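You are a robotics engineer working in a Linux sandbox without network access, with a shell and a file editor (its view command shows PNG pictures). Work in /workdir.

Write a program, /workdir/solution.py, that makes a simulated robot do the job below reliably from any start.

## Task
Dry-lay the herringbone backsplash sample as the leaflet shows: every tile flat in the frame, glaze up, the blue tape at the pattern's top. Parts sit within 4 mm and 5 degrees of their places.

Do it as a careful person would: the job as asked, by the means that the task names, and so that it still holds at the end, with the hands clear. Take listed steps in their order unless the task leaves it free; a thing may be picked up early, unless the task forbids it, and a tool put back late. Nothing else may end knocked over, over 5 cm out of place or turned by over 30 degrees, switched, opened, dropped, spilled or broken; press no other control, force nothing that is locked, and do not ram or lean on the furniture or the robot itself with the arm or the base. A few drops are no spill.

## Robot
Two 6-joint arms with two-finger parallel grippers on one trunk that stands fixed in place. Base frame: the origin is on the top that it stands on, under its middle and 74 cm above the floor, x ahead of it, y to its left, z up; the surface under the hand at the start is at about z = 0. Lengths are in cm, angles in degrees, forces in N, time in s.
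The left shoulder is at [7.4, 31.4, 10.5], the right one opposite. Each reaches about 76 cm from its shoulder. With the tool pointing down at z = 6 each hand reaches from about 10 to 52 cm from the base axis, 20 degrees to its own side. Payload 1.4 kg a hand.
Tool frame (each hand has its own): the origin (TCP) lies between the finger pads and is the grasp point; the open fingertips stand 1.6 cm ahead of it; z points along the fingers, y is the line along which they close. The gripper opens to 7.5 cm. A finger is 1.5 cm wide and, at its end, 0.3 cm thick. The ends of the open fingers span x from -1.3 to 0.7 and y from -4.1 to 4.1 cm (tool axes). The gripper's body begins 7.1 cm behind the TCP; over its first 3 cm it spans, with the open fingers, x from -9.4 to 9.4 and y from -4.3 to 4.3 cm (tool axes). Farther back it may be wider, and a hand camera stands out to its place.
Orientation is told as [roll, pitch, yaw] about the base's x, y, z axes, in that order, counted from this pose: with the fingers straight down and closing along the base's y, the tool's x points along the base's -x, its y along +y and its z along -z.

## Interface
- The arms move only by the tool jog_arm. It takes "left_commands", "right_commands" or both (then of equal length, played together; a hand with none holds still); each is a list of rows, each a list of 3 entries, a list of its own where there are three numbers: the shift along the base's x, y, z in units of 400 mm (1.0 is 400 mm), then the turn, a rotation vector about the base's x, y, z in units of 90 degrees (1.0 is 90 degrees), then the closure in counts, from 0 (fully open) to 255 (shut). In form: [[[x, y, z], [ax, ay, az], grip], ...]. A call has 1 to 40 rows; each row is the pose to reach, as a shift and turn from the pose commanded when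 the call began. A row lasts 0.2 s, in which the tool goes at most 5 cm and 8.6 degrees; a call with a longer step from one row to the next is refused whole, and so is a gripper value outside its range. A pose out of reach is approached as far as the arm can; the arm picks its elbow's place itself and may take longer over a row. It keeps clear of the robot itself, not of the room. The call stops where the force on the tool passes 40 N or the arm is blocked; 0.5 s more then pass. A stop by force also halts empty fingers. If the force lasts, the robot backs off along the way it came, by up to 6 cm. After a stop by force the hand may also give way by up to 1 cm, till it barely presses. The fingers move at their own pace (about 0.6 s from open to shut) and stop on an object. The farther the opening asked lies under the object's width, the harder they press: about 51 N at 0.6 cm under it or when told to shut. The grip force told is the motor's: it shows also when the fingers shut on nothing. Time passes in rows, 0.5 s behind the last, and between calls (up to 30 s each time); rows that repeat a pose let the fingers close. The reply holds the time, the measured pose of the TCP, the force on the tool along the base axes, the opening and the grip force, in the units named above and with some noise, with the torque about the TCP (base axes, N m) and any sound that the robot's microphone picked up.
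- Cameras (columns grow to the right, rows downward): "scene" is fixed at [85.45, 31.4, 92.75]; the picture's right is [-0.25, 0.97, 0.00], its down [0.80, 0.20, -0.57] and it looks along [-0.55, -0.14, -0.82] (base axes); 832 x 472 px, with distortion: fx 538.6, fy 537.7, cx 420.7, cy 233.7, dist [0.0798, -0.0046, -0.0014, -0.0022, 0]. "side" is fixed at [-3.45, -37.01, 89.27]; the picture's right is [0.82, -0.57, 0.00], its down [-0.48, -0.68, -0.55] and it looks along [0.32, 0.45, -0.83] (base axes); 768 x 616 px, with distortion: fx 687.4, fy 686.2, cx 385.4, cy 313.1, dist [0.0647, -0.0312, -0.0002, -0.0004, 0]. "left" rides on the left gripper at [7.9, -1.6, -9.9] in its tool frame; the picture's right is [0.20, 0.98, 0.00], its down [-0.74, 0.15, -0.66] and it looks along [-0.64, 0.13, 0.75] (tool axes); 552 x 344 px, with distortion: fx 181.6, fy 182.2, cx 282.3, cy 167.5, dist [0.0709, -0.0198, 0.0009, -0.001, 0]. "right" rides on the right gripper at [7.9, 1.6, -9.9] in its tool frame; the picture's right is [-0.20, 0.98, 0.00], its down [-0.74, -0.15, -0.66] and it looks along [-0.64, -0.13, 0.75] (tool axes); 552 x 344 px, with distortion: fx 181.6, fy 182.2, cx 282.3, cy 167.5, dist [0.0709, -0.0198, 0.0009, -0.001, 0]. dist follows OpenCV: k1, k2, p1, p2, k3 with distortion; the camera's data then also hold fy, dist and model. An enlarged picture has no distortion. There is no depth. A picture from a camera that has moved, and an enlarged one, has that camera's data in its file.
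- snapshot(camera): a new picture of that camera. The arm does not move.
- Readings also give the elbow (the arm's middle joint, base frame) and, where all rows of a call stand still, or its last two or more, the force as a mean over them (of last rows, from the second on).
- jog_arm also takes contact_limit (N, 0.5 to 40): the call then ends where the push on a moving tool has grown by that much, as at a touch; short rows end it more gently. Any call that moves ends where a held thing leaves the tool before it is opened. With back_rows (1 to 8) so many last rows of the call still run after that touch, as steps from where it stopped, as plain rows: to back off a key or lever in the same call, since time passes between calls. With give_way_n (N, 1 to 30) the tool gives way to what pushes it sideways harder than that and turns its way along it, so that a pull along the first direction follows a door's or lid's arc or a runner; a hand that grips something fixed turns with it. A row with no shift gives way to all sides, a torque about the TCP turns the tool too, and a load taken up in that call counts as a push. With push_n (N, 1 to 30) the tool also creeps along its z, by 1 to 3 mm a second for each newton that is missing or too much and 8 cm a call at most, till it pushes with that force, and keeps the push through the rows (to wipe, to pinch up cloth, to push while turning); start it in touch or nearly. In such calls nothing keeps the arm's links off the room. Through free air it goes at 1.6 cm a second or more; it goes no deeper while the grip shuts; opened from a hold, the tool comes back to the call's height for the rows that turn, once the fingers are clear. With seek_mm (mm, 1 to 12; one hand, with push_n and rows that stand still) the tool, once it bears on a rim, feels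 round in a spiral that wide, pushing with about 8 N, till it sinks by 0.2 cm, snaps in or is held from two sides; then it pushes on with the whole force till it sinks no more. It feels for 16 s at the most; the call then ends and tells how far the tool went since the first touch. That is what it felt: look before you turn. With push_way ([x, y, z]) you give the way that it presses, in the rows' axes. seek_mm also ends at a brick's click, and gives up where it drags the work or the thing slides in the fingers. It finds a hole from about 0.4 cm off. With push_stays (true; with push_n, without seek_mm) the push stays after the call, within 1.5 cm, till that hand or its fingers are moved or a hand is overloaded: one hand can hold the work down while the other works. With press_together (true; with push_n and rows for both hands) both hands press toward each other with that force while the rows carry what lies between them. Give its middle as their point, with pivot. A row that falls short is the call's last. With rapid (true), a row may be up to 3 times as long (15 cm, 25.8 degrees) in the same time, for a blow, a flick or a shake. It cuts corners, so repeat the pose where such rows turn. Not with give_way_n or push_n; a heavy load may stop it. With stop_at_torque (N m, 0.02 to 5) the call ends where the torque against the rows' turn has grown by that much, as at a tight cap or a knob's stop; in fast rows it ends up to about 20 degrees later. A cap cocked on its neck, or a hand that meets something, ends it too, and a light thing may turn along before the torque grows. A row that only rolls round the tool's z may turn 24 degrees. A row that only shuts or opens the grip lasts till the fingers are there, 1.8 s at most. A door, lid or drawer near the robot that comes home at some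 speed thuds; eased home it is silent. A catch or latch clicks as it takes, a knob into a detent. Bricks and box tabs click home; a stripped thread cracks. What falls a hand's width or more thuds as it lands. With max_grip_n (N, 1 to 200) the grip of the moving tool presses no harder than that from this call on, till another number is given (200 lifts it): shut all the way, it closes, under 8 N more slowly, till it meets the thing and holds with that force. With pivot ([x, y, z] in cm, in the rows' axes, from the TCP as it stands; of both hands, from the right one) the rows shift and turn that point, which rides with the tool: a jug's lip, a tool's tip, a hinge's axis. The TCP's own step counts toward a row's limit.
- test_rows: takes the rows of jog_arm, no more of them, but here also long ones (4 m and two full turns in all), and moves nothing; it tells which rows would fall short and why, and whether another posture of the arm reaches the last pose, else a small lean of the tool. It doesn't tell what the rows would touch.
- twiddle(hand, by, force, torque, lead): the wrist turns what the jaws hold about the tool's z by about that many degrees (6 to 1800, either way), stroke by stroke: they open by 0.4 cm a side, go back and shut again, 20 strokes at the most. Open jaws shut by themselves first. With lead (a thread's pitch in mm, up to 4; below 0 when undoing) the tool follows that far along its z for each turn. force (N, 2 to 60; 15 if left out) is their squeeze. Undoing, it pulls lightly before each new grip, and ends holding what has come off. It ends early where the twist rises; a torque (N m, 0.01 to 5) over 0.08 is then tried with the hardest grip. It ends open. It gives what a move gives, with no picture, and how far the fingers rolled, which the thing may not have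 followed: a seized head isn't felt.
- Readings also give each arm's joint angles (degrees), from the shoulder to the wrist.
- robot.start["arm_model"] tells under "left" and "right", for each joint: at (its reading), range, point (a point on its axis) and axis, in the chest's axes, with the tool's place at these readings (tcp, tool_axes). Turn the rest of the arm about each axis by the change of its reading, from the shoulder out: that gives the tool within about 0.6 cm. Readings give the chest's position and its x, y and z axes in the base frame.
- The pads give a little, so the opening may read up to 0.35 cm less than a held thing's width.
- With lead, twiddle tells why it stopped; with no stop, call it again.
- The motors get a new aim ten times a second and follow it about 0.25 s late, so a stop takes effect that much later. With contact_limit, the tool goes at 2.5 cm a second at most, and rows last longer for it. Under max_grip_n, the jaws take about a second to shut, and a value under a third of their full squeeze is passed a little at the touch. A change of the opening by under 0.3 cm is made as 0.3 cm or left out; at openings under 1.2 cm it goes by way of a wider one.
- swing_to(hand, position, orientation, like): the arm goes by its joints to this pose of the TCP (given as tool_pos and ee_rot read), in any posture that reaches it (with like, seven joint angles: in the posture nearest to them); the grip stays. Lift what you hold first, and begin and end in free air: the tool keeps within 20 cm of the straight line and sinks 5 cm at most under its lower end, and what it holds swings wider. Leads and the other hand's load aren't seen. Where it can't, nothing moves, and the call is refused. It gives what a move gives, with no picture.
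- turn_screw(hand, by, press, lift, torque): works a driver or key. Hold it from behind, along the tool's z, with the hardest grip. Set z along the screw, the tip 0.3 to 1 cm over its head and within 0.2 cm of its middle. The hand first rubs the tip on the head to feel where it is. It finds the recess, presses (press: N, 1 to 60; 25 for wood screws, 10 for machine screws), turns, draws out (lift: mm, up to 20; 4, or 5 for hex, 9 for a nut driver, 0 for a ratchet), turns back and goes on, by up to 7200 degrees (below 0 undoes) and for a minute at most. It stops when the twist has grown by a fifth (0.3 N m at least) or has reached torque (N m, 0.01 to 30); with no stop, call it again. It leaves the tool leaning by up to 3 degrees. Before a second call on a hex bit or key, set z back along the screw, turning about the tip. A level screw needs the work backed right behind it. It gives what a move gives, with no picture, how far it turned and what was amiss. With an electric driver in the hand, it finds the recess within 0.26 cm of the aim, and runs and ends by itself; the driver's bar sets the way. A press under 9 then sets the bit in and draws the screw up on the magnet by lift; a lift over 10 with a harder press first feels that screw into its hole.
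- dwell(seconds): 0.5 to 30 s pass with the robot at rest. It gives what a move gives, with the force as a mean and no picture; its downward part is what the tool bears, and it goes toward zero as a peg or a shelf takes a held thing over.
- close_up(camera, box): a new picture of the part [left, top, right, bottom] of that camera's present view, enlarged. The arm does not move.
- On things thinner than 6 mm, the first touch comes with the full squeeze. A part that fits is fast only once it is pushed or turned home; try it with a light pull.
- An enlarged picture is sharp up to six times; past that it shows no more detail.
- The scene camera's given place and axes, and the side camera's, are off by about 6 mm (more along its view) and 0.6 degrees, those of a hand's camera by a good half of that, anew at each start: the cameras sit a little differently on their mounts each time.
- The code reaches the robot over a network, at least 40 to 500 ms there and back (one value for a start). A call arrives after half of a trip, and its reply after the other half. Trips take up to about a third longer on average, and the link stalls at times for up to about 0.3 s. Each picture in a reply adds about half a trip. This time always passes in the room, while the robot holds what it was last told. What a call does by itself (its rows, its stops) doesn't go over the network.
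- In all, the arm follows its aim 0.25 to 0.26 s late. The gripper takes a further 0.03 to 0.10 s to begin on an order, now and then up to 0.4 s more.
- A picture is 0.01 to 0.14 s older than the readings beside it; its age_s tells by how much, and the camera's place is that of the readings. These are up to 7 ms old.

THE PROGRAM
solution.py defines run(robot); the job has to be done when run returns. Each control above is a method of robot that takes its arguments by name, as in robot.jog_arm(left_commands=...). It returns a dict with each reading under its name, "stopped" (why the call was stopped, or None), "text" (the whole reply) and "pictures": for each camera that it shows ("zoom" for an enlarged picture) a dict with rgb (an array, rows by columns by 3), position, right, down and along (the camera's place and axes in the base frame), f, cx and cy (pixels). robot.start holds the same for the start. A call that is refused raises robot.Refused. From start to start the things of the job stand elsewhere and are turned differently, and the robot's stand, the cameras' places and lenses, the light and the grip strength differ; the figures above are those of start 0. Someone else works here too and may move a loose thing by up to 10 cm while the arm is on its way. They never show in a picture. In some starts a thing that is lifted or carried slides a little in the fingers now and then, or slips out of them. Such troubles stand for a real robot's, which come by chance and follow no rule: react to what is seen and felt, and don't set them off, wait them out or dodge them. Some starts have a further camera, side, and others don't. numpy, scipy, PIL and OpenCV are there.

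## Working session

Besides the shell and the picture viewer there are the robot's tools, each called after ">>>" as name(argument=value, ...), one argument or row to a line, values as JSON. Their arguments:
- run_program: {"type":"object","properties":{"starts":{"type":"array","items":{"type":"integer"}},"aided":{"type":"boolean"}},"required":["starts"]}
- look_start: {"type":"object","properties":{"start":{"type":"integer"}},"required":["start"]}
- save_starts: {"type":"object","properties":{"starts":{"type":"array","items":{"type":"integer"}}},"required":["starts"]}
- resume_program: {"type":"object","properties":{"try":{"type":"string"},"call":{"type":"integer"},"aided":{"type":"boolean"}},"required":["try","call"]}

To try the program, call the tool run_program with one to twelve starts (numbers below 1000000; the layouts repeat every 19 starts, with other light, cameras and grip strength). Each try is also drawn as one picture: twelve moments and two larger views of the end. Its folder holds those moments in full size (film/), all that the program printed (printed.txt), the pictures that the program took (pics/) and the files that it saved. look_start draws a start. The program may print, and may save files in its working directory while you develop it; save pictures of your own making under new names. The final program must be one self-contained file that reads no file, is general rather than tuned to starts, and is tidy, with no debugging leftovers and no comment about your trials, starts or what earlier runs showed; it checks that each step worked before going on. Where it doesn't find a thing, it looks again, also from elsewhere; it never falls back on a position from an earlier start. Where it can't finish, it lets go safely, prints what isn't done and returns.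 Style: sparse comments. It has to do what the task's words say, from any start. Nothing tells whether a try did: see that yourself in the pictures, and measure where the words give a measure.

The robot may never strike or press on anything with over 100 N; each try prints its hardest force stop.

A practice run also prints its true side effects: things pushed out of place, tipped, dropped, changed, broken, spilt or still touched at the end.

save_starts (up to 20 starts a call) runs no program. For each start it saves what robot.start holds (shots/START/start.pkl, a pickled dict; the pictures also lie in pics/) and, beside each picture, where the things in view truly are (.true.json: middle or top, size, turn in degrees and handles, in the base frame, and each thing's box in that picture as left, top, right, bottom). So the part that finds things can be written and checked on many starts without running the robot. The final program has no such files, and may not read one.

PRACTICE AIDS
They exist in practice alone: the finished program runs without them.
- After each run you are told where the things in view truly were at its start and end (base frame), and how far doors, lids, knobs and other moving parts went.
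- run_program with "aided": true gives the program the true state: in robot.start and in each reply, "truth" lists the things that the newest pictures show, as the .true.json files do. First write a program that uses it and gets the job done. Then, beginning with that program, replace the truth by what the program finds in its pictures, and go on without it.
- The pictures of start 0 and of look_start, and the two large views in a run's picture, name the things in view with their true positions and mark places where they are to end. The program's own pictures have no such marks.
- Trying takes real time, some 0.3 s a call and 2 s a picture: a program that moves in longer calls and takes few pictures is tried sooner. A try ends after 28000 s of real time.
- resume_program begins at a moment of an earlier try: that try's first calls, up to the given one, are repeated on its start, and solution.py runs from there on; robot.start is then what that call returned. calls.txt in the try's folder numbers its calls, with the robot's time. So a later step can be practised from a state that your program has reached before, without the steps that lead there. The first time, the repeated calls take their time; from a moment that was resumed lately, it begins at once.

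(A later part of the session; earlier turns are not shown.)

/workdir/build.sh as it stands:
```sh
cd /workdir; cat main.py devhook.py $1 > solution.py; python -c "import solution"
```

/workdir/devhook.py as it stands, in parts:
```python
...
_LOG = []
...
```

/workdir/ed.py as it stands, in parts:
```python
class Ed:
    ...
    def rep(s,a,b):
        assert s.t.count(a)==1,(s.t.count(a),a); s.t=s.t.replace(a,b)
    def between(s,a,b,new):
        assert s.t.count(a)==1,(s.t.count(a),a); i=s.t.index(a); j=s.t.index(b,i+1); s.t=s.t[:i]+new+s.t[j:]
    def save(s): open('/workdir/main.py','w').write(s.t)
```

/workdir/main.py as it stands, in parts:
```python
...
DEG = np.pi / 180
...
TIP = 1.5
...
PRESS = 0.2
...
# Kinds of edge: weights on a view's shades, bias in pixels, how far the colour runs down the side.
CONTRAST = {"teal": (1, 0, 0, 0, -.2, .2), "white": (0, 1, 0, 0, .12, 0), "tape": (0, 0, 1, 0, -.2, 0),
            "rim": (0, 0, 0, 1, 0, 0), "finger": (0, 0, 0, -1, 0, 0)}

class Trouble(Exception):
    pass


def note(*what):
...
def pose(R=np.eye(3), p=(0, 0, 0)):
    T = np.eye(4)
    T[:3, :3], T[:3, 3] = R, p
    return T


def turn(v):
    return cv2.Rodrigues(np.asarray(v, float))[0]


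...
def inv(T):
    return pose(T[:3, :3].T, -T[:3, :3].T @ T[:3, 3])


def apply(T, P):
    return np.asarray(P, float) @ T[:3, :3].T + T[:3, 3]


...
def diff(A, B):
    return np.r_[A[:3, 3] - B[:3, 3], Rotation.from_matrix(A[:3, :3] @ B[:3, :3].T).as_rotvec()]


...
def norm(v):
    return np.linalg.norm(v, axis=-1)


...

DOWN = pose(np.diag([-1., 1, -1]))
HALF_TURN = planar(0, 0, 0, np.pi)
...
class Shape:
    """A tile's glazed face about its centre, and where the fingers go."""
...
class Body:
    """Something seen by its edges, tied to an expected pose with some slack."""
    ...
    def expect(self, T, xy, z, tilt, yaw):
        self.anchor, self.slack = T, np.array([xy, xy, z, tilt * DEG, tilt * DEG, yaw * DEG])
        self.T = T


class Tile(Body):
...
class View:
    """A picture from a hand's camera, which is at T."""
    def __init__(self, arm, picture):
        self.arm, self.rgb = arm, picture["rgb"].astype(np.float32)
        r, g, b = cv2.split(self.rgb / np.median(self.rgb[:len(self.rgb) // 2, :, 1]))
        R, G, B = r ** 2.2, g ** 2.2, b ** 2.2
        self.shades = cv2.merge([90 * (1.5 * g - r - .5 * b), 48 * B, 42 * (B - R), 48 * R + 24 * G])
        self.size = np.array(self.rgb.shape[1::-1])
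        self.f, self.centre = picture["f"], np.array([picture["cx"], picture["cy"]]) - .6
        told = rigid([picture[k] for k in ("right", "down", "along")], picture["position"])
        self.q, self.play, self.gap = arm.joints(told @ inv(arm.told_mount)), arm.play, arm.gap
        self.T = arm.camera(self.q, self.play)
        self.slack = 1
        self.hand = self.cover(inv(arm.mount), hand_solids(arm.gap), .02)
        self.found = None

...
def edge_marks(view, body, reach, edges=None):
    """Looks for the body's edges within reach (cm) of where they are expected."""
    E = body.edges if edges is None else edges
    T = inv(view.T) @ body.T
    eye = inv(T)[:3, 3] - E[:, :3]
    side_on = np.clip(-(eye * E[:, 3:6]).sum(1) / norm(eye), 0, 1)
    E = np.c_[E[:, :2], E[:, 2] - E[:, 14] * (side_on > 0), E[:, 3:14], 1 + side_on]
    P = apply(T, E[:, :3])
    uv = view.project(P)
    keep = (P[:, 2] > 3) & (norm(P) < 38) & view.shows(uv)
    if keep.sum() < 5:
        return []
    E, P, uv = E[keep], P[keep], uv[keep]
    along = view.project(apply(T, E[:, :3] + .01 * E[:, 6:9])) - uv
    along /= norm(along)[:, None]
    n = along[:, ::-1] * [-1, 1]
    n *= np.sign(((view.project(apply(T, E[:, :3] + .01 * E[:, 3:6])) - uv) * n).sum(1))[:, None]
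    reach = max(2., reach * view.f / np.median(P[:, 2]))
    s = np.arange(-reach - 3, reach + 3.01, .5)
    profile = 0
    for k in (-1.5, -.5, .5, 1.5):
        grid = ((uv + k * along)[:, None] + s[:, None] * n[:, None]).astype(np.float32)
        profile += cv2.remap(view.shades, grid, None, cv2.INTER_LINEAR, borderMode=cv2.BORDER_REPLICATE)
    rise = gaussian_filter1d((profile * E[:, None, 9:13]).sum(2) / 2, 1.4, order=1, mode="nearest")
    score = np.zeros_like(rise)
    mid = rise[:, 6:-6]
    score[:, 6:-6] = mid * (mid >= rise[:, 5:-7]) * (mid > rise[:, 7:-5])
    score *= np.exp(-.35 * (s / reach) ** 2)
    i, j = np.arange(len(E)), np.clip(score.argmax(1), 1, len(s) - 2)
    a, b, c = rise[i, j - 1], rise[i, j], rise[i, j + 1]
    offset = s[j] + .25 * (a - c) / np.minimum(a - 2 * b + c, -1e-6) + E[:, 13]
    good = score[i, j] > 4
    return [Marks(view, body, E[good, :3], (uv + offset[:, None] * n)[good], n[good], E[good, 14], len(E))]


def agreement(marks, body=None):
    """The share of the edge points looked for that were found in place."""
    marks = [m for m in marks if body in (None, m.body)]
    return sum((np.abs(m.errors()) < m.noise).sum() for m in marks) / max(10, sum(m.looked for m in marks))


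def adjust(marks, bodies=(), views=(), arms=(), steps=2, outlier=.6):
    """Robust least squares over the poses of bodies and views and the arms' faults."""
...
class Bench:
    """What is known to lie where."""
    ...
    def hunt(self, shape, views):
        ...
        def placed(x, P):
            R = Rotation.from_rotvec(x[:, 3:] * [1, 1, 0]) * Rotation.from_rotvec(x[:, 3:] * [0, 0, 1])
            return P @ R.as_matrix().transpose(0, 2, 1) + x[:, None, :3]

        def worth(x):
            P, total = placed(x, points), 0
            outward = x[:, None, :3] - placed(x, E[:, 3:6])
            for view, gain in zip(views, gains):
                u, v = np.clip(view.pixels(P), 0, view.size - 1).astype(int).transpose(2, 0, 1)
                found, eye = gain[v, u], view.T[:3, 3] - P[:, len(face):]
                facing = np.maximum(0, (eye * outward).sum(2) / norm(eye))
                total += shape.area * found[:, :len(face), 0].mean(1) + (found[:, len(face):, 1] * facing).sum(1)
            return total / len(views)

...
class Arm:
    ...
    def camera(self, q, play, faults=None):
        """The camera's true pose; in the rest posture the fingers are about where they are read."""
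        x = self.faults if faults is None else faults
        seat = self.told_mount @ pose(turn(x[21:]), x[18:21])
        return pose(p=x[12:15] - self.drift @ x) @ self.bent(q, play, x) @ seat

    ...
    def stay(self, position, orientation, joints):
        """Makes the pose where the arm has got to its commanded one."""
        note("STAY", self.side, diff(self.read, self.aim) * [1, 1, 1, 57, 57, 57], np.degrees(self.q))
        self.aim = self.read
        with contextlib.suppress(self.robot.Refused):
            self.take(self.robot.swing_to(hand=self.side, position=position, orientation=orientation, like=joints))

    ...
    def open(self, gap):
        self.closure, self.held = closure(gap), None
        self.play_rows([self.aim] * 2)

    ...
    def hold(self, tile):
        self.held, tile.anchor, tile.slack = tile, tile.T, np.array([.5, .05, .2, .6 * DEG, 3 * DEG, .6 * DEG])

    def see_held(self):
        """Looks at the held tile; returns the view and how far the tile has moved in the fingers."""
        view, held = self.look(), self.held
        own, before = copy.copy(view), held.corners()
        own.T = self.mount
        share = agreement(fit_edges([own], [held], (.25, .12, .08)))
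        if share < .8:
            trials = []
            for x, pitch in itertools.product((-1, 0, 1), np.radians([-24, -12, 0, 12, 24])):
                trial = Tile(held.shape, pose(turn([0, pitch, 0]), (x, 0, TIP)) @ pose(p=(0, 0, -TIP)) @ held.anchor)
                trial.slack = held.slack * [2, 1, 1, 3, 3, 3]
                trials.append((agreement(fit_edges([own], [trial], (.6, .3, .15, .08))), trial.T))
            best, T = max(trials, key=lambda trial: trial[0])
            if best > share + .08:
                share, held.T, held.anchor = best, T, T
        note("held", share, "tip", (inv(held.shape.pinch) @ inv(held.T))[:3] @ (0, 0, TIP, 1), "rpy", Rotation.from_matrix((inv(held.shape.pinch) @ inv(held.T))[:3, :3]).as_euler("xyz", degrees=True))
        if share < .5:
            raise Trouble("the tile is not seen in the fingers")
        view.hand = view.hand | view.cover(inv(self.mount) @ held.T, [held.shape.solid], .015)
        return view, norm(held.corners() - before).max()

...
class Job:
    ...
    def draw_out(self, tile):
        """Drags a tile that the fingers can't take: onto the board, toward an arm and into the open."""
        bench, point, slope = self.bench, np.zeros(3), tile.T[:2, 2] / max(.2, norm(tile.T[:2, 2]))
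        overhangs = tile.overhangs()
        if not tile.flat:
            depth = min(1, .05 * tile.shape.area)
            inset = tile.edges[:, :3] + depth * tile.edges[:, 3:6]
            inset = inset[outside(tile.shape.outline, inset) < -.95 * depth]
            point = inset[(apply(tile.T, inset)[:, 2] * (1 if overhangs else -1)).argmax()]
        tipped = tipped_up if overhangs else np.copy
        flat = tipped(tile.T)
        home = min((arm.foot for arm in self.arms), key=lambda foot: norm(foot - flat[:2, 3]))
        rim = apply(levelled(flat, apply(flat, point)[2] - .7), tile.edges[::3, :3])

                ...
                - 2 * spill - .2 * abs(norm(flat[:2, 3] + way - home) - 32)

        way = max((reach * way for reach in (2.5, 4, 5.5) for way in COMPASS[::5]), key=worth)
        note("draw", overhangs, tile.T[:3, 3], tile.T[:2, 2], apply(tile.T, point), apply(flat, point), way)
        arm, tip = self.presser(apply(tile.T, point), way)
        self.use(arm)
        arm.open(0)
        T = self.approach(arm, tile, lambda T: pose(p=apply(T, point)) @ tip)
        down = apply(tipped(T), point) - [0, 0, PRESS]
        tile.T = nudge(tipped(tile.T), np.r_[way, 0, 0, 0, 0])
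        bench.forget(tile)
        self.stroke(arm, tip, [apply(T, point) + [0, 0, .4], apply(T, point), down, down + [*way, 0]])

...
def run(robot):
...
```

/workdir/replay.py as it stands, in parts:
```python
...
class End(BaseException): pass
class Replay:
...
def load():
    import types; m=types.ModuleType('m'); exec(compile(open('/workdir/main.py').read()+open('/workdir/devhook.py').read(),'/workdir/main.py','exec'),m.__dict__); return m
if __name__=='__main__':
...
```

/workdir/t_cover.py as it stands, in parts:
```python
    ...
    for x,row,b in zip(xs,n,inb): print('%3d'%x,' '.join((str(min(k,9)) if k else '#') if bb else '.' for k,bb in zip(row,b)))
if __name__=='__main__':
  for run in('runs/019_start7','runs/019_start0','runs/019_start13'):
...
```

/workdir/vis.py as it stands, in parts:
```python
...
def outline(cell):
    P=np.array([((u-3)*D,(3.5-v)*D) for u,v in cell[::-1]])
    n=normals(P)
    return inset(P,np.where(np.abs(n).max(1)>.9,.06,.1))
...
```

```bash
cd /workdir && cat > t_white.py <<'E'
import sys,glob,pickle,numpy as np,cv2
import main as M
from scipy.spatial.transform import Rotation
np.set_printoptions(precision=2,suppress=True,linewidth=200)
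def view(d):
    v=M.View.__new__(M.View); v.rgb=d['rgb'].astype(np.float32)
    r,g,b=cv2.split(v.rgb/np.median(v.rgb[:len(v.rgb)//2,:,1])); R,G,B=r**2.2,g**2.2,b**2.2
    v.shades=cv2.merge([90*(1.5*g-r-.5*b),48*B,42*(B-R),48*R+24*G]); v.size=np.array(v.rgb.shape[1::-1])
    v.f,v.centre,v.T=d['f'],d['centre'],d['mount']; v.hand=np.unpackbits(d['hand'])[:v.size.prod()].reshape(v.rgb.shape[:2]); v.rgbn=(r,g,b)
    return v
def fit(d,mode):
    v=view(d); sh=M.Shape(d['colour'],d['outline']); t=M.Tile(sh,d['T']); t.anchor,t.slack=d['anchor'],d['slack']
    r,g,b=v.rgbn
    if mode==2: v.shades[...,2]=150*(b-r)/(b+r+.2)
    for reach in (.25,.12,.08):
        E=sh.edges.copy()
        if mode and d['colour']=='white':
            eye=M.apply(M.inv(t.T),v.T[:3,3])-E[:,:3]; s=-(eye*E[:,3:6]).sum(1)/M.norm(eye)
            E[s>.15,9:15]=(0,0,1,0,0,.24)
        mk=M.edge_marks(v,t,reach,E); M.adjust(mk,[t],outlier=max(.6,5*reach))
    G=M.inv(sh.pinch)@M.inv(t.T); tip=G[:3]@(0,0,M.TIP,1)
    return np.r_[t.T[:3,3],tip[2],M.agreement(mk)],sh
if __name__=='__main__':
  for f in sorted(glob.glob('held/*.pkl')):
    D=pickle.load(open(f,'rb')); line=f[5:-4].ljust(12)
    for col,mode in (('teal',0),('white',0),('white',1),('white',2)):
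        rows={}
        for d in D:
            if d['colour']==col: rows.setdefault(d['grip'],[]).append(fit(d,mode)[0])
        R=[np.array(r) for r in rows.values() if len(r)>2]
        dev=np.concatenate([np.abs(np.diff(r[1:,0])) for r in R]); first=np.array([r[0] for r in R])
        line+=' | %s%d z%.2f x%+.2f jump %.2f/%.2f sh %.2f'%(col[0],mode,np.median(first[:,3]),np.median(first[:,0]),dev.mean(),dev.max(),np.concatenate(R)[:,4].min())
    print(line,flush=True)
E
python t_white.py
```

```text
023_start0   | t0 z0.48 x+0.04 jump 0.01/0.03 sh 0.82 | w0 z0.42 x+0.01 jump 0.01/0.05 sh 0.94 | w1 z0.42 x-0.00 jump 0.01/0.04 sh 0.74 | w2 z0.48 x+0.01 jump 0.00/0.01 sh 0.99
023_start20  | t0 z0.46 x-0.09 jump 0.01/0.04 sh 0.83 | w0 z0.45 x-0.03 jump 0.00/0.01 sh 0.97 | w1 z0.45 x-0.01 jump 0.01/0.11 sh 0.58 | w2 z0.45 x-0.01 jump 0.00/0.02 sh 0.97
023_start23  | t0 z0.50 x-0.03 jump 0.01/0.02 sh 0.89 | w0 z0.50 x-0.00 jump 0.00/0.01 sh 0.89 | w1 z0.49 x-0.00 jump 0.02/0.13 sh 0.59 | w2 z0.50 x+0.00 jump 0.00/0.02 sh 0.89
023_start24  | t0 z0.56 x-0.01 jump 0.01/0.02 sh 0.59 | w0 z0.50 x-0.01 jump 0.00/0.01 sh 1.00 | w1 z0.46 x-0.10 jump 0.01/0.12 sh 0.81 | w2 z0.46 x-0.03 jump 0.00/0.01 sh 1.00
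023_start9   | t0 z0.48 x-0.07 jump 0.01/0.02 sh 0.90 | w0 z0.56 x-0.06 jump 0.03/0.33 sh 0.93 | w1 z0.59 x+0.02 jump 0.02/0.15 sh 0.57 | w2 z0.61 x+0.06 jump 0.00/0.01 sh 0.93
024_start11  | t0 z0.50 x-0.06 jump 0.01/0.05 sh 0.79 | w0 z0.46 x-0.03 jump 0.01/0.01 sh 0.88 | w1 z0.46 x-0.05 jump 0.02/0.09 sh 0.59 | w2 z0.46 x+0.01 jump 0.01/0.02 sh 0.85
024_start12  | t0 z0.47 x-0.00 jump 0.01/0.03 sh 0.89 | w0 z0.46 x-0.01 jump 0.07/0.23 sh 0.92 | w1 z0.45 x-0.02 jump 0.05/0.15 sh 0.59 | w2 z0.45 x-0.04 jump 0.01/0.05 sh 0.92
024_start14  | t0 z0.49 x-0.01 jump 0.01/0.05 sh 0.60 | w0 z0.36 x-0.11 jump 0.01/0.01 sh 0.97 | w1 z0.37 x+0.01 jump 0.01/0.10 sh 0.60 | w2 z0.37 x+0.04 jump 0.00/0.01 sh 0.97
024_start15  | t0 z0.54 x-0.01 jump 0.01/0.03 sh 0.84 | w0 z0.47 x+0.03 jump 0.01/0.03 sh 0.98 | w1 z0.43 x-0.12 jump 0.02/0.10 sh 0.57 | w2 z0.48 x-0.05 jump 0.00/0.01 sh 1.00
024_start16  | t0 z0.52 x-0.06 jump 0.01/0.03 sh 0.80 | w0 z0.43 x-0.01 jump 0.00/0.02 sh 0.99 | w1 z0.46 x+0.03 jump 0.01/0.03 sh 0.60 | w2 z0.49 x+0.03 jump 0.00/0.01 sh 0.99
024_start17  | t0 z0.52 x-0.06 jump 0.01/0.03 sh 0.79 | w0 z0.50 x+0.06 jump 0.00/0.01 sh 0.97 | w1 z0.50 x-0.05 jump 0.00/0.02 sh 0.81 | w2 z0.50 x-0.00 jump 0.00/0.01 sh 0.99
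024_start18  | t0 z0.50 x-0.01 jump 0.01/0.03 sh 0.90 | w0 z0.53 x-0.01 jump 0.02/0.17 sh 0.88 | w1 z0.51 x+0.01 jump 0.01/0.17 sh 0.57 | w2 z0.53 x+0.06 jump 0.00/0.01 sh 0.88
024_start25  | t0 z0.52 x-0.07 jump 0.01/0.02 sh 0.85 | w0 z0.51 x+0.02 jump 0.01/0.11 sh 0.97 | w1 z0.51 x+0.02 jump 0.03/0.29 sh 0.61 | w2 z0.52 x+0.02 jump 0.00/0.03 sh 0.97
024_start29  | t0 z0.53 x-0.10 jump 0.01/0.03 sh 0.82 | w0 z0.48 x+0.02 jump 0.00/0.02 sh 0.97 | w1 z0.47 x-0.07 jump 0.01/0.04 sh 0.77 | w2 z0.49 x-0.04 jump 0.00/0.01 sh 0.99
```

```bash
cd /workdir && cat ed.py && python - <<'E'
import cv2,numpy as np
a=np.random.rand(20,20,5).astype(np.float32); g=np.random.rand(4,4,2).astype(np.float32)*10
print(cv2.__version__, cv2.remap(a,g,None,cv2.INTER_LINEAR,borderMode=cv2.BORDER_REPLICATE).shape, np.abs(cv2.remap(a,g,None,cv2.INTER_LINEAR,borderMode=cv2.BORDER_REPLICATE)[...,:4]-cv2.remap(a[...,:4].copy(),g,None,cv2.INTER_LINEAR,borderMode=cv2.BORDER_REPLICATE)).max())
E
```

```text
class Ed:
    def __init__(s): s.t=open('/workdir/main.py').read()
    def rep(s,a,b):
        assert s.t.count(a)==1,(s.t.count(a),a); s.t=s.t.replace(a,b)
    def between(s,a,b,new):
        assert s.t.count(a)==1,(s.t.count(a),a); i=s.t.index(a); j=s.t.index(b,i+1); s.t=s.t[:i]+new+s.t[j:]
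    def save(s): open('/workdir/main.py','w').write(s.t)
4.12.0 (4, 4, 5) 0.0
```

```bash
cd /workdir && python - <<'E'
from ed import Ed
e=Ed()
e.between('CONTRAST = {','\n\n\nclass Trouble','''CONTRAST = {"teal": (1, 0, 0, 0, 0, -.2, .2), "white": (0, 1, 0, 0, 0, .12, 0), "white side": (0, 0, 1, 0, 0, 0, .24),
            "tape": (0, 0, 0, 1, 0, -.2, 0), "rim": (0, 0, 0, 0, 1, 0, 0), "finger": (0, 0, 0, 0, -1, 0, 0)}''')
e.rep('''cv2.merge([90 * (1.5 * g - r - .5 * b), 48 * B, 42 * (B - R), 48 * R + 24 * G])''',
'''cv2.merge([90 * (1.5 * g - r - .5 * b), 48 * B, 150 * (b - r) / (b + r + .2),
                                 42 * (B - R), 48 * R + 24 * G])''')
e.rep('''    eye = inv(T)[:3, 3] - E[:, :3]
    side_on = np.clip(-(eye * E[:, 3:6]).sum(1) / norm(eye), 0, 1)
    E = np.c_[E[:, :2], E[:, 2] - E[:, 14] * (side_on > 0), E[:, 3:14], 1 + side_on]
''','''    side_on = facing(E, inv(T)[:3, 3])
    E = np.c_[E[:, :2], E[:, 2] - E[:, 15] * (side_on > 0), E[:, 3:15], 1 + side_on]
''')
e.rep('E[:, None, 9:13]','E[:, None, 9:14]')
e.rep('-1e-6) + E[:, 13]','-1e-6) + E[:, 14]')
e.rep('n[good], E[good, 14], len(E))','n[good], E[good, 15], len(E))')
e.rep('''DOWN = pose(np.diag''','''def facing(edges, eye):
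    """How squarely the sides under these edges face an eye."""
    sight = edges[:, :3] - eye
    return np.clip((sight * edges[:, 3:6]).sum(1) / norm(sight), 0, 1)


DOWN = pose(np.diag''')
e.rep('''3 * DEG, .6 * DEG])
''','''3 * DEG, .6 * DEG])
        if tile.shape.colour == "white":
            tile.edges = tile.edges.copy()
            tile.edges[facing(tile.edges, (inv(tile.T) @ self.mount)[:3, 3]) > .15, 9:] = CONTRAST["white side"]
''')
e.rep('''                trial = Tile(held.shape, pose(turn([0, pitch, 0]), (x, 0, TIP)) @ pose(p=(0, 0, -TIP)) @ held.anchor)
''','''                trial = Body(pose(turn([0, pitch, 0]), (x, 0, TIP)) @ pose(p=(0, 0, -TIP)) @ held.anchor, held.edges)
''')
e.rep('''outward = x[:, None, :3] - placed(x, E[:, 3:6])''','''outward = x[:, None, :3] - placed(x, E[:, 3:6])''')
e.rep('''                facing = np.maximum(0, (eye * outward).sum(2) / norm(eye))
                total += shape.area * found[:, :len(face), 0].mean(1) + (found[:, len(face):, 1] * facing).sum(1)''',
'''                side_on = np.maximum(0, (eye * outward).sum(2) / norm(eye))
                total += shape.area * found[:, :len(face), 0].mean(1) + (found[:, len(face):, 1] * side_on).sum(1)''')
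e.rep('depth = min(1, .05 * tile.shape.area)','depth = min(1, .065 * tile.shape.area)')
e.rep('''        down = apply(tipped(T), point) - [0, 0, PRESS]
''','''        touch, down = apply(T, point), apply(tipped(T), point) - [0, 0, PRESS]
        firm = np.r_[touch[:2], max(touch[2] - .55, down[2])]
''')
e.rep('[apply(T, point) + [0, 0, .4], apply(T, point), down, down + [*way, 0]]','[touch + [0, 0, .4], firm, down, down + [*way, 0]]')
e.save()
E
sh build.sh && python replay.py runs/024_start12 240 | grep -E "held|survey|Error" | tail -12 | cut -c1-120
```

```text
Still running in the background as job /tmp/bash_jobs.1000/1597cb42e99f (pid 5646).
```

```bash
cd /workdir; J=/tmp/bash_jobs.1000/1597cb42e99f; ls $J; cat $J/rc $J/stdout $J/stderr 2>/dev/null | tail -20; ps aux | grep -E "python" | grep -v grep | cut -c1-200; diff old/main_024.py main.py
```

```text
pid
stderr
stdout
waiter
46,47c46,47
< CONTRAST = {"teal": (1, 0, 0, 0, -.2, .2), "white": (0, 1, 0, 0, .12, 0), "tape": (0, 0, 1, 0, -.2, 0),
<             "rim": (0, 0, 0, 1, 0, 0), "finger": (0, 0, 0, -1, 0, 0)}
---
> CONTRAST = {"teal": (1, 0, 0, 0, 0, -.2, .2), "white": (0, 1, 0, 0, 0, .12, 0), "white side": (0, 0, 1, 0, 0, 0, .24),
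>             "tape": (0, 0, 0, 1, 0, -.2, 0), "rim": (0, 0, 0, 0, 1, 0, 0), "finger": (0, 0, 0, 0, -1, 0, 0)}
159a160,165
> def facing(edges, eye):
>     """How squarely the sides under these edges face an eye."""
>     sight = edges[:, :3] - eye
>     return np.clip((sight * edges[:, 3:6]).sum(1) / norm(sight), 0, 1)
> 
> 
315c321,322
<         self.shades = cv2.merge([90 * (1.5 * g - r - .5 * b), 48 * B, 42 * (B - R), 48 * R + 24 * G])
---
>         self.shades = cv2.merge([90 * (1.5 * g - r - .5 * b), 48 * B, 150 * (b - r) / (b + r + .2),
>                                  42 * (B - R), 48 * R + 24 * G])
437,439c444,445
<     eye = inv(T)[:3, 3] - E[:, :3]
<     side_on = np.clip(-(eye * E[:, 3:6]).sum(1) / norm(eye), 0, 1)
<     E = np.c_[E[:, :2], E[:, 2] - E[:, 14] * (side_on > 0), E[:, 3:14], 1 + side_on]
---
>     side_on = facing(E, inv(T)[:3, 3])
>     E = np.c_[E[:, :2], E[:, 2] - E[:, 15] * (side_on > 0), E[:, 3:15], 1 + side_on]
456c462
<     rise = gaussian_filter1d((profile * E[:, None, 9:13]).sum(2) / 2, 1.4, order=1, mode="nearest")
---
>     rise = gaussian_filter1d((profile * E[:, None, 9:14]).sum(2) / 2, 1.4, order=1, mode="nearest")
463c469
<     offset = s[j] + .25 * (a - c) / np.minimum(a - 2 * b + c, -1e-6) + E[:, 13]
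---
>     offset = s[j] + .25 * (a - c) / np.minimum(a - 2 * b + c, -1e-6) + E[:, 14]
465c471
<     return [Marks(view, body, E[good, :3], (uv + offset[:, None] * n)[good], n[good], E[good, 14], len(E))]
---
>     return [Marks(view, body, E[good, :3], (uv + offset[:, None] * n)[good], n[good], E[good, 15], len(E))]
693,694c699,700
<                 facing = np.maximum(0, (eye * outward).sum(2) / norm(eye))
<                 total += shape.area * found[:, :len(face), 0].mean(1) + (found[:, len(face):, 1] * facing).sum(1)
---
>                 side_on = np.maximum(0, (eye * outward).sum(2) / norm(eye))
>                 total += shape.area * found[:, :len(face), 0].mean(1) + (found[:, len(face):, 1] * side_on).sum(1)
1033a1040,1042
>         if tile.shape.colour == "white":
>             tile.edges = tile.edges.copy()
>             tile.edges[facing(tile.edges, (inv(tile.T) @ self.mount)[:3, 3]) > .15, 9:] = CONTRAST["white side"]
1044c1053
<                 trial = Tile(held.shape, pose(turn([0, pitch, 0]), (x, 0, TIP)) @ pose(p=(0, 0, -TIP)) @ held.anchor)
---
>                 trial = Body(pose(turn([0, pitch, 0]), (x, 0, TIP)) @ pose(p=(0, 0, -TIP)) @ held.anchor, held.edges)
1314c1323
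<             depth = min(1, .05 * tile.shape.area)
---
>             depth = min(1, .065 * tile.shape.area)
1335c1344,1345
<         down = apply(tipped(T), point) - [0, 0, PRESS]
---
>         touch, down = apply(T, point), apply(tipped(T), point) - [0, 0, PRESS]
>         firm = np.r_[touch[:2], max(touch[2] - .55, down[2])]
1338c1348
<         self.stroke(arm, tip, [apply(T, point) + [0, 0, .4], apply(T, point), down, down + [*way, 0]])
---
>         self.stroke(arm, tip, [touch + [0, 0, .4], firm, down, down + [*way, 0]])
```

```bash
cd /workdir && kill -- -$(cat /tmp/bash_jobs.1000/1597cb42e99f/pid); sleep 3; ps aux | grep replay.py | grep -v grep | wc -l; free -m | head -2
cat > /tmp/where.py <<'E'
import sys,faulthandler,resource
resource.setrlimit(resource.RLIMIT_AS,(3<<30,3<<30))
faulthandler.dump_traceback_later(50,exit=True)
sys.path.insert(0,'/workdir')
from replay import *
m=load(); N=[0]; on=m.note
def note(*w):
    on(*w)
    if w[0]=='STAY':
        N[0]+=1
        if N[0]>6: raise End()
m.note=note
try: m.run(Replay('runs/024_start12',240))
except End: pass
print('\n'.join(l[:140] for l in m._LOG[-16:]))
E
OMP_NUM_THREADS=1 OPENBLAS_NUM_THREADS=1 timeout 70 python /tmp/where.py 2>&1 | tail -30
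```

```text
0
               total        used        free      shared  buff/cache   available
Mem:            3984         245        3834          13          55        3738
216 held 1.0 tip [0.14 0.   0.35] rpy [-0.01  0.1  -0.17]
216 locate 1.0 1.0 212 [ 0.    0.1   0.02  0.01 -0.07  0.15]
216 steer [ 0.05  0.25  1.25 -1.13  0.1   0.11] 0.26 slid 0.02 F 0.4
221 held 1.0 tip [ 0.15 -0.    0.34] rpy [ 0.01 -0.13 -0.1 ]
221 locate 0.95 0.97 198 [-0.02  0.03  0.   -0.03 -0.05  0.06]
221 steer [ 0.01  0.1   1.1  -1.02 -0.03  0.06] 0.11 slid 0.02 F -1.1
222 STAY right [ 0.07  0.22 -1.01 -0.95 -0.03  0.05] [  5.55  25.    90.2   61.15  91.26 -81.51]
224 STAY right [ 0.07  0.22 -1.01 -0.95 -0.03  0.05] [  5.55  25.    90.2   61.15  91.26 -81.51]
226 STAY right [ 0.07  0.22 -1.01 -0.95 -0.03  0.05] [  5.55  25.    90.2   61.15  91.26 -81.51]
228 STAY right [ 0.07  0.22 -1.01 -0.95 -0.03  0.05] [  5.55  25.    90.2   61.15  91.26 -81.51]
229 TROUBLE the arm didn't get there
230 STAY right [ 0.02  0.01 -2.78 -0.    0.01 -0.  ] [  5.55  25.    90.2   61.15  91.26 -81.51]
232 STAY right [ 0.06  0.19 -1.86 -0.93  0.02 -0.02] [  5.55  25.    90.2   61.15  91.26 -81.51]
233 TROUBLE the arm didn't get there
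234 STAY right [ 0.02  0.01 -2.78 -0.    0.01 -0.  ] [  5.55  25.    90.2   61.15  91.26 -81.51]
cpu 14
```

```bash
cd /workdir && python - <<'E'
from ed import Ed
e=Ed()
e.rep('''        """Runs through poses that are given as readings."""
        while reads:
''','''        """Runs through poses that are given as readings."""
        shortfalls = 0
        while reads:
            if shortfalls > 3:
                raise Trouble("the arm doesn't follow")
''')
e.rep('''                self.stay(*(reply[self.side + key] for key in ("_tool_pos", "_ee_rot", "_joint angles")))
''','''                self.stay(*(reply[self.side + key] for key in ("_tool_pos", "_ee_rot", "_joint angles")))
                shortfalls += 1
''')
e.save()
E
cat > t_loose.py <<'E'
import sys,types,copy,numpy as np,cv2
from replay import Replay,End
import main as M
def go(run):
    m=types.ModuleType('m'); exec(open('old/main_024.py').read()+open('devhook.py').read(),m.__dict__)
    rows={}; os_=m.Bench.settle
    def refit(bench,tile,views,chroma):
        sh=M.Shape(tile.shape.colour,tile.shape.outline[:,:2]); t=M.Tile(sh,tile.T); t.expect(tile.T,1,.5,.15,10); V=[]
        for v in views:
            w=M.View.__new__(M.View); w.__dict__.update(v.__dict__); w.T=v.arm.camera(v.q,v.play)
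            r,g,b=cv2.split(v.rgb/np.median(v.rgb[:len(v.rgb)//2,:,1]))
            w.shades=np.dstack([v.shades[...,:2],150*(b-r)/(b+r+.2),v.shades[...,2:]]).astype(np.float32); V.append(w)
        for reach in (.4,.2,.1):
            mk=[]
            for w in V:
                E=sh.edges.copy()
                if chroma: E[M.facing(E,(M.inv(t.T)@w.T)[:3,3])>.15,9:]=M.CONTRAST['white side']
                mk+=M.edge_marks(w,t,reach,E)
            M.adjust(mk,[t],outlier=max(.6,5*reach))
        return t.T[2,3]-tile.T[2,3],M.agreement(mk)
    def settle(s,tile,views,free=False):
        share=os_(s,tile,views,free)
        if tile.flat and share>.7 and (len(views)==2 and free or len(views)>2):
            kind='near' if free else 'far'
            for c in ((0,1) if tile.shape.colour=='white' else (0,)): rows.setdefault((kind,tile.shape.colour[0]+str(c)),[]).append(refit(s,tile,views,c))
        return share
    m.Bench.settle=settle
    try: m.run(Replay(run))
    except End: pass
    print(run[5:],' | '.join('%s %s dz%+.2f sd%.2f sh%.2f'%(*k,np.mean(np.array(v)[:,0]),np.std(np.array(v)[:,0]),np.min(np.array(v)[:,1])) for k,v in sorted(rows.items())),flush=True)
for r in sys.argv[1:]: go(r)
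E
export OMP_NUM_THREADS=1 OPENBLAS_NUM_THREADS=1
(timeout 400 python t_loose.py runs/024_start{11,12,14,15} > /tmp/a.txt 2>&1 &) ; timeout 400 python t_loose.py runs/024_start{16,17,18,25,29} > /tmp/b.txt 2>&1; sleep 3; cat /tmp/a.txt /tmp/b.txt | grep -v Every | cut -c1-240
```

```text
024_start11 far t0 dz+0.01 sd0.04 sh0.84 | far w0 dz+0.01 sd0.03 sh1.00 | far w1 dz+0.01 sd0.02 sh0.96 | near t0 dz-0.01 sd0.10 sh0.59 | near w0 dz+0.05 sd0.08 sh0.61 | near w1 dz+0.05 sd0.07 sh0.55
024_start12 far t0 dz+0.03 sd0.08 sh0.83 | far w0 dz-0.03 sd0.04 sh0.88 | far w1 dz-0.03 sd0.03 sh0.94 | near t0 dz+0.01 sd0.14 sh0.65 | near w0 dz-0.04 sd0.09 sh0.80 | near w1 dz-0.03 sd0.09 sh0.80
024_start14 far t0 dz+0.06 sd0.06 sh0.97 | far w0 dz-0.02 sd0.03 sh0.83 | far w1 dz-0.02 sd0.02 sh0.85 | near t0 dz+0.01 sd0.10 sh0.46 | near w0 dz-0.01 sd0.06 sh0.81 | near w1 dz+0.00 sd0.04 sh0.81
024_start15 far t0 dz+0.02 sd0.07 sh0.69 | far w0 dz-0.03 sd0.02 sh0.99 | far w1 dz-0.03 sd0.02 sh0.91 | near t0 dz+0.02 sd0.11 sh0.48 | near w0 dz-0.03 sd0.09 sh0.56 | near w1 dz-0.03 sd0.09 sh0.59
024_start16 far t0 dz+0.03 sd0.05 sh0.93 | far w0 dz-0.00 sd0.06 sh0.97 | far w1 dz-0.00 sd0.06 sh0.94 | near t0 dz-0.00 sd0.08 sh0.75 | near w0 dz+0.00 sd0.02 sh0.62 | near w1 dz+0.02 sd0.02 sh0.61
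024_start17 far t0 dz+0.03 sd0.04 sh0.76 | far w0 dz-0.05 sd0.04 sh0.98 | far w1 dz-0.06 sd0.03 sh0.94 | near t0 dz+0.00 sd0.11 sh0.42 | near w0 dz+0.03 sd0.05 sh0.56 | near w1 dz+0.03 sd0.05 sh0.56
024_start18 far t0 dz+0.02 sd0.06 sh0.85 | far w0 dz-0.02 sd0.03 sh0.96 | far w1 dz-0.03 sd0.03 sh0.96 | near t0 dz-0.02 sd0.14 sh0.56 | near w0 dz-0.05 sd0.11 sh0.56 | near w1 dz-0.04 sd0.12 sh0.56
024_start25 far t0 dz+0.04 sd0.07 sh0.73 | far w0 dz-0.01 sd0.05 sh0.93 | far w1 dz-0.02 sd0.05 sh0.92 | near t0 dz-0.02 sd0.12 sh0.59 | near w0 dz-0.03 sd0.16 sh0.72 | near w1 dz-0.02 sd0.15 sh0.81
024_start29 far t0 dz-0.01 sd0.03 sh0.85 | far w0 dz-0.00 sd0.04 sh1.00 | far w1 dz-0.02 sd0.04 sh0.99 | near t0 dz-0.01 sd0.08 sh0.66 | near w0 dz-0.00 sd0.06 sh0.56 | near w1 dz-0.00 sd0.06 sh0.56
```

```bash
cd /workdir && sh build.sh && cp main.py old/main_025.py && echo built
```

```text
built
```

>>> run_program(
  starts=[17,12,16,14],
  aided=true,
)

```text
start 17: the program ran to its end; ended at 1410 s after 705 calls; force stops 0; side effects: none; picture: runs/025_start17/film.png
truly, at the start (base frame, cm): tile sample frame middle [33.4, 15.2, 2.1], turned -90.0 degrees; white triangle tile middle [23.5, 56.2, 1.4], turned 162.0 degrees; teal triangle tile middle [52.9, 51.2, 0.9], turned -68.0 degrees; teal cut tile middle [36.5, -23.0, 1.4], turned 67.0 degrees; white cut tile middle [37.6, 38.3, 1.4], turned -90.0 degrees; teal cut tile middle [37.3, -6.7, 1.4], turned -90.0 degrees; teal cut tile middle [45.3, -4.3, 1.4], turned -90.0 degrees; white whole tile middle [29.6, 38.5, 1.4], turned -90.0 degrees; teal cut tile middle [18.1, 40.1, 1.4], turned 92.0 degrees; teal cut tile middle [51.2, -15.7, 1.4], turned 77.0 degrees; white whole tile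 middle [29.3, -8.0, 1.4], turned -90.0 degrees; teal cut tile middle [21.3, -6.1, 1.4], turned -90.0 degrees; white cut tile middle [45.6, 35.8, 1.4], turned -90.0 degrees; teal triangle tile middle [25.2, -23.9, 1.4], turned -163.0 degrees; teal triangle tile middle [41.8, 58.6, 1.4], turned -107.0 degrees; tile parts board middle [33.4, 15.2, 0.5], turned -90.0 degrees
truly, at the end (base frame, cm): tile sample frame middle [33.4, 15.2, 2.1], turned -90.0 degrees; white triangle tile middle [45.6, 9.9, 3.0], turned 45.0 degrees; teal triangle tile middle [44.5, 24.4, 3.0], turned -45.0 degrees; teal cut tile middle [42.5, 5.9, 3.0], turned -45.0 degrees; white cut tile middle [42.1, 13.5, 3.0], turned 45.0 degrees; teal cut tile middle [39.6, 23.1, 3.0], turned -46.0 degrees; teal cut tile middle [29.1, 5.5, 3.0], turned -45.0 degrees; white whole tile middle [35.1, 13.4, 3.0], turned -135.0 degrees; teal cut tile middle [32.5, 23.0, 3.0], turned -46.0 degrees; teal cut tile middle [36.0, 5.5, 3.0], turned -45.0 degrees; white whole tile middle [28.1, 13.5, 3.0], turned 45.0 degrees; teal cut tile middle [26.0, 22.6, 3.0], turned -46.0 degrees; white cut tile middle [22.8, 15.1, 3.0], turned 45.0 degrees; teal triangle tile middle [22.4, 5.9, 3.0], turned 135.0 degrees; teal triangle tile middle [21.2, 20.5, 3.0], turned -45.0 degrees; tile parts board middle [33.4, 15.2, 0.5], turned -90.0 degrees
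Every tile is laid and checked.

start 12: the program ran to its end; ended at 917 s after 556 calls; force stops 0; side effects: none; picture: runs/025_start12/film.png
truly, at the start (base frame, cm): tile sample frame middle [34.5, -25.5, 2.1], turned -90.0 degrees; white triangle tile middle [23.5, 18.5, 1.4], turned 47.0 degrees; teal triangle tile middle [46.5, 6.8, 1.4], turned -90.0 degrees; teal cut tile middle [41.8, -62.5, 1.4], turned 155.0 degrees; white cut tile middle [38.5, -2.3, 1.4], turned -90.0 degrees; teal cut tile middle [38.5, -47.4, 1.4], turned -90.0 degrees; teal cut tile middle [46.5, -44.9, 1.4], turned -90.0 degrees; white whole tile middle [30.5, -2.3, 1.4], turned -90.0 degrees; teal cut tile middle [10.0, -9.8, 0.5], turned -61.0 degrees; teal cut tile middle [51.3, -57.8, 1.4], turned -98.0 degrees; white whole tile middle [30.5, -48.7, 1.4], turned -90.0 degrees; teal cut tile middle [19.8, -46.8, 1.4], turned 152.0 degrees; white cut tile middle [46.5, -4.8, 1.4], turned -90.0 degrees; teal triangle tile middle [21.6, -63.6, 1.4], turned -168.0 degrees; teal triangle tile middle [38.5, 13.1, 1.4], turned -168.0 degrees; tile parts board middle [34.5, -25.5, 0.5], turned -90.0 degrees
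truly, at the end (base frame, cm): tile sample frame middle [34.5, -25.5, 2.1], turned -90.0 degrees; white triangle tile middle [46.8, -30.9, 3.0], turned 45.0 degrees; teal triangle tile middle [45.5, -16.3, 3.0], turned -45.0 degrees; teal cut tile middle [43.7, -34.8, 3.0], turned -45.0 degrees; white cut tile middle [43.3, -27.3, 3.0], turned 45.0 degrees; teal cut tile middle [33.5, -17.6, 3.0], turned -45.0 degrees; teal cut tile middle [30.2, -35.3, 3.0], turned -45.0 degrees; white whole tile middle [36.3, -27.3, 3.0], turned -135.0 degrees; teal cut tile middle [40.6, -17.6, 3.0], turned -45.0 degrees; teal cut tile middle [37.1, -35.2, 3.0], turned -45.0 degrees; white whole tile middle [29.2, -27.4, 3.0], turned 45.0 degrees; teal cut tile middle [27.0, -18.0, 3.0], turned -45.0 degrees; white cut tile middle [24.0, -25.4, 3.0], turned 45.0 degrees; teal triangle tile middle [23.5, -34.9, 3.0], turned 135.0 degrees; teal triangle tile middle [22.1, -20.3, 3.0], turned -45.0 degrees; tile parts board middle [34.5, -25.5, 0.5], turned -90.0 degrees
Every tile is laid and checked.

start 16: the program ran to its end; ended at 1143 s after 623 calls; force stops 0; side effects: none; picture: runs/025_start16/film.png
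truly, at the start (base frame, cm): tile sample frame middle [34.5, 14.5, 2.1], turned -90.0 degrees; white triangle tile middle [21.4, 57.6, 1.4], turned 155.0 degrees; teal triangle tile middle [52.5, 53.0, 1.3], turned 99.0 degrees; teal cut tile middle [38.5, -19.7, 1.4], turned -90.0 degrees; white cut tile middle [38.5, 37.7, 1.4], turned -90.0 degrees; teal cut tile middle [38.5, -7.4, 1.4], turned -90.0 degrees; teal cut tile middle [46.5, -4.9, 1.4], turned -90.0 degrees; white whole tile middle [30.5, 37.7, 1.4], turned -90.0 degrees; teal cut tile middle [18.5, 40.6, 1.4], turned 158.0 degrees; teal cut tile middle [46.5, -15.3, 1.4], turned -90.0 degrees; white whole tile middle [30.5, -8.7, 1.4], turned -90.0 degrees; teal cut tile middle [22.5, -6.8, 1.4], turned -90.0 degrees; white cut tile middle [46.5, 35.2, 1.4], turned -90.0 degrees; teal triangle tile middle [13.7, -19.5, 0.5], turned -168.0 degrees; teal triangle tile middle [42.3, 55.2, 1.4], turned 76.0 degrees; tile parts board middle [34.5, 14.5, 0.5], turned -90.0 degrees
truly, at the end (base frame, cm): tile sample frame middle [34.5, 14.5, 2.1], turned -90.0 degrees; white triangle tile middle [46.8, 9.3, 3.0], turned 45.0 degrees; teal triangle tile middle [45.5, 23.8, 3.0], turned -45.0 degrees; teal cut tile middle [43.7, 5.3, 3.0], turned -45.0 degrees; white cut tile middle [43.4, 12.8, 3.0], turned 45.0 degrees; teal cut tile middle [33.8, 22.5, 3.0], turned -45.0 degrees; teal cut tile middle [30.2, 4.7, 3.0], turned -45.0 degrees; white whole tile middle [36.5, 12.8, 3.0], turned 45.0 degrees; teal cut tile middle [40.9, 22.4, 3.0], turned -45.0 degrees; teal cut tile middle [37.2, 4.8, 3.0], turned -45.0 degrees; white whole tile middle [29.3, 12.8, 3.0], turned 45.0 degrees; teal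 cut tile middle [27.1, 22.0, 3.0], turned -45.0 degrees; white cut tile middle [23.9, 14.4, 3.0], turned 45.0 degrees; teal triangle tile middle [23.6, 5.2, 3.0], turned 135.0 degrees; teal triangle tile middle [22.2, 19.8, 3.0], turned -45.0 degrees; tile parts board middle [34.5, 14.5, 0.5], turned -90.0 degrees
Every tile is laid and checked.

start 14: the program ran to its end; ended at 1229 s after 743 calls; force stops 0; side effects: none; picture: runs/025_start14/film.png
truly, at the start (base frame, cm): tile sample frame middle [34.5, 14.5, 2.1], turned -90.0 degrees; white triangle tile middle [10.2, 48.0, 0.5], turned 107.0 degrees; teal triangle tile middle [45.9, 57.8, 1.4], turned -32.0 degrees; teal cut tile middle [37.7, -25.6, 1.4], turned 87.0 degrees; white cut tile middle [38.5, 37.7, 1.4], turned -90.0 degrees; teal cut tile middle [38.5, -7.4, 1.4], turned -90.0 degrees; teal cut tile middle [46.5, -4.9, 1.4], turned -90.0 degrees; white whole tile middle [30.5, 37.7, 1.4], turned -90.0 degrees; teal cut tile middle [18.5, 36.0, 1.4], turned -116.0 degrees; teal cut tile middle [46.5, -15.3, 1.4], turned -90.0 degrees; white whole tile middle [30.5, -8.7, 1.4], turned -90.0 degrees; teal cut tile middle [15.0, -5.7, 1.2], turned -132.0 degrees; white cut tile middle [46.5, 35.2, 1.4], turned -90.0 degrees; teal triangle tile middle [19.9, -20.7, 1.4], turned 167.0 degrees; teal triangle tile middle [35.4, 58.4, 1.4], turned -54.0 degrees; tile parts board middle [34.5, 14.5, 0.5], turned -90.0 degrees
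truly, at the end (base frame, cm): tile sample frame middle [34.5, 14.5, 2.1], turned -90.0 degrees; white triangle tile middle [46.9, 9.4, 3.0], turned 45.0 degrees; teal triangle tile middle [45.5, 23.7, 3.0], turned -45.0 degrees; teal cut tile middle [43.8, 5.3, 3.0], turned -45.0 degrees; white cut tile middle [43.3, 12.9, 3.0], turned 45.0 degrees; teal cut tile middle [40.7, 22.3, 3.0], turned -46.0 degrees; teal cut tile middle [30.2, 4.8, 3.0], turned -45.0 degrees; white whole tile middle [36.2, 12.7, 3.0], turned 44.0 degrees; teal cut tile middle [33.7, 22.4, 3.0], turned -46.0 degrees; teal cut tile middle [37.0, 4.9, 3.0], turned -45.0 degrees; white whole tile middle [29.3, 12.8, 3.0], turned 45.0 degrees; teal cut tile middle [27.1, 22.0, 3.0], turned -45.0 degrees; white cut tile middle [23.9, 14.5, 3.0], turned 45.0 degrees; teal triangle tile middle [23.6, 5.2, 3.0], turned 135.0 degrees; teal triangle tile middle [22.2, 19.9, 3.0], turned -45.0 degrees; tile parts board middle [34.5, 14.5, 0.5], turned -90.0 degrees
Every tile is laid and checked.
```

```bash
cd /workdir && timeout 120 python lg.py 025 22 | cut -c1-170
```

```text
===== runs/025_start12 L12 OK maxerr 0.18 maxyaw 0 calls 556  . stagings 8 att 10100101102000

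===== runs/025_start14 L14 OK maxerr 0.22 maxyaw 1 calls 743  . stagings 5 att 11301112210010
  190 mend True [45.19 11.23  2.78] [ 0.71 -0.71 -0.  ] 0.22 -0.03
  252 STAY left [ 0.44 -0.79  0.19 -1.26 -0.83  0.13] [ 49.38  55.91  29.17  80.82  79.5  -38.49]
  261 TROUBLE the fingers met something
  407 TROUBLE stopped in row 4 (left hand): the held thing left the tool; the commanded pose is now the measured one
  418 rescan 0 2 [('teal', 47, array([22.69, 42.87,  1.89]), array([0., 0.]), (-0.06))]
  454 TROUBLE it is no longer there
  465 rescan 0 2 [('white', 71, array([32.91, 42.24,  1.89]), array([-0.,  0.]), (-0.02))]
  523 draw True [14.37 -6.16  1.54] [-0.12 -0.  ] [16.94 -5.39  1.84] [17.05 -5.39  1.9 ] [5.5 0. ]
  548 rescan 0 1 [('teal', 46, array([15.67, -5.75,  1.86]), array([-0.19, -0.05]), (-0.18))]
  548 draw True [15.67 -5.75  1.86] [-0.19 -0.05] [18.55 -1.97  2.6 ] [18.8 -1.9  1.9] [5.5 0. ]
  569 rescan 0 1 [('teal', 46, array([16.27, -5.29,  1.95]), array([-0.2 , -0.03]), (-0.14))]
  569 draw True [16.27 -5.29  1.95] [-0.2  -0.03] [19.7  -2.01  2.77] [19.99 -1.96  1.9 ] [5.31 1.42]
  578 STAY right [-0.82 -0.46  0.13 -0.75  1.97 -0.05] [60.02 22.3  97.35 55.95 88.93  0.32]
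  580 STAY right [-0.82 -0.47  0.12 -0.97  1.71 -0.58] [58.26 24.98 93.54 57.2  89.23 -0.94]
  592 rescan 0 1 [('teal', 46, array([19.42, -3.79,  1.86]), array([-0., -0.]), (-0.19))]
===== runs/025_start16 L16 OK maxerr 0.24 maxyaw 0 calls 623  . stagings 5 att 01211101010100
  74 survey 13 1.0, 1.0, 1.0] afloat 0.15
  79 TROUBLE it is no longer there
  90 rescan 1 2 [('teal', 22, array([ 33.19, -22.16,   1.85]), array([-0.,  0.]), (-0.18))]
  139 rescan 1 3 []
  154 rescan 1 2 []
  173 rescan 0 4 [('teal', 13, array([53.18, 53.19,  1.66]), array([0.49, 0.08]), (-0.48))]
  173 draw True [53.18 53.19  1.66] [0.49 0.08] [52.18 53.02  2.24] [51.57 52.91  1.9 ] [-5.31 -1.42]
  183 STAY left [ 0.79  0.32  0.19  0.72 -1.87 -0.  ] [-27.43  45.34  60.45  56.59  90.27  -1.65]
  196 rescan 0 2 [('teal', 13, array([48.76, 51.87,  1.91]), array([-0.,  0.]), (0.06))]
===== runs/025_start17 L17 OK maxerr 0.19 maxyaw 1 calls 705  . stagings 5 att 10111111111211
  117 TROUBLE it is another tile
  129 rescan 0 3 [('teal', 13, array([52.65, 50.91,  1.51]), array([ 0.31, -0.1 ]), (-0.0))]
  129 draw True [52.65 50.91  1.51] [ 0.31 -0.1 ] [51.78 52.1   1.92] [51.47 52.2   1.9 ] [-5.31 -1.42]
  151 rescan 0 1 [('teal', 13, array([52.52, 50.98,  1.57]), array([ 0.34, -0.06]), (0.03))]
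  151 draw True [52.52 50.98  1.57] [ 0.34 -0.06] [51.5  52.04  2.01] [51.13 52.11  1.9 ] [-5.31 -1.42]
  171 rescan 0 3 [('teal', 13, array([52.24, 51.17,  1.65]), array([ 0.38, -0.01]), (0.08))]
  171 draw True [52.24 51.17  1.65] [ 0.38 -0.01] [51.09 52.05  2.14] [50.65 52.06  1.9 ] [-5.31 -1.42]
  191 rescan 0 2 [('teal', 13, array([52.33, 51.34,  1.66]), array([ 0.37, -0.01]), (0.12))]
  191 draw True [52.33 51.34  1.66] [ 0.37 -0.01] [51.14 52.17  2.14] [50.71 52.17  1.9 ] [-5.31 -1.42]
  202 STAY left [ 0.77  0.29  0.21  0.56 -1.89  0.08] [-28.84  35.4   77.35  48.76  88.16  -0.7 ]
  214 rescan 0 1 [('teal', 13, array([47.67, 50.23,  1.99]), array([-0.,  0.]), (0.21))]
  377 mend True [37.6  12.67  2.78] [ 0.69 -0.72  0.  ] 0.34 0.02
  424 TROUBLE stopped in row 4 (left hand): the held thing left the tool; the commanded pose is now the measured one
  434 rescan 0 5 [('teal', 23, array([37.54, -4.18,  1.89]), array([-0.,  0.]), (-0.01))]
```

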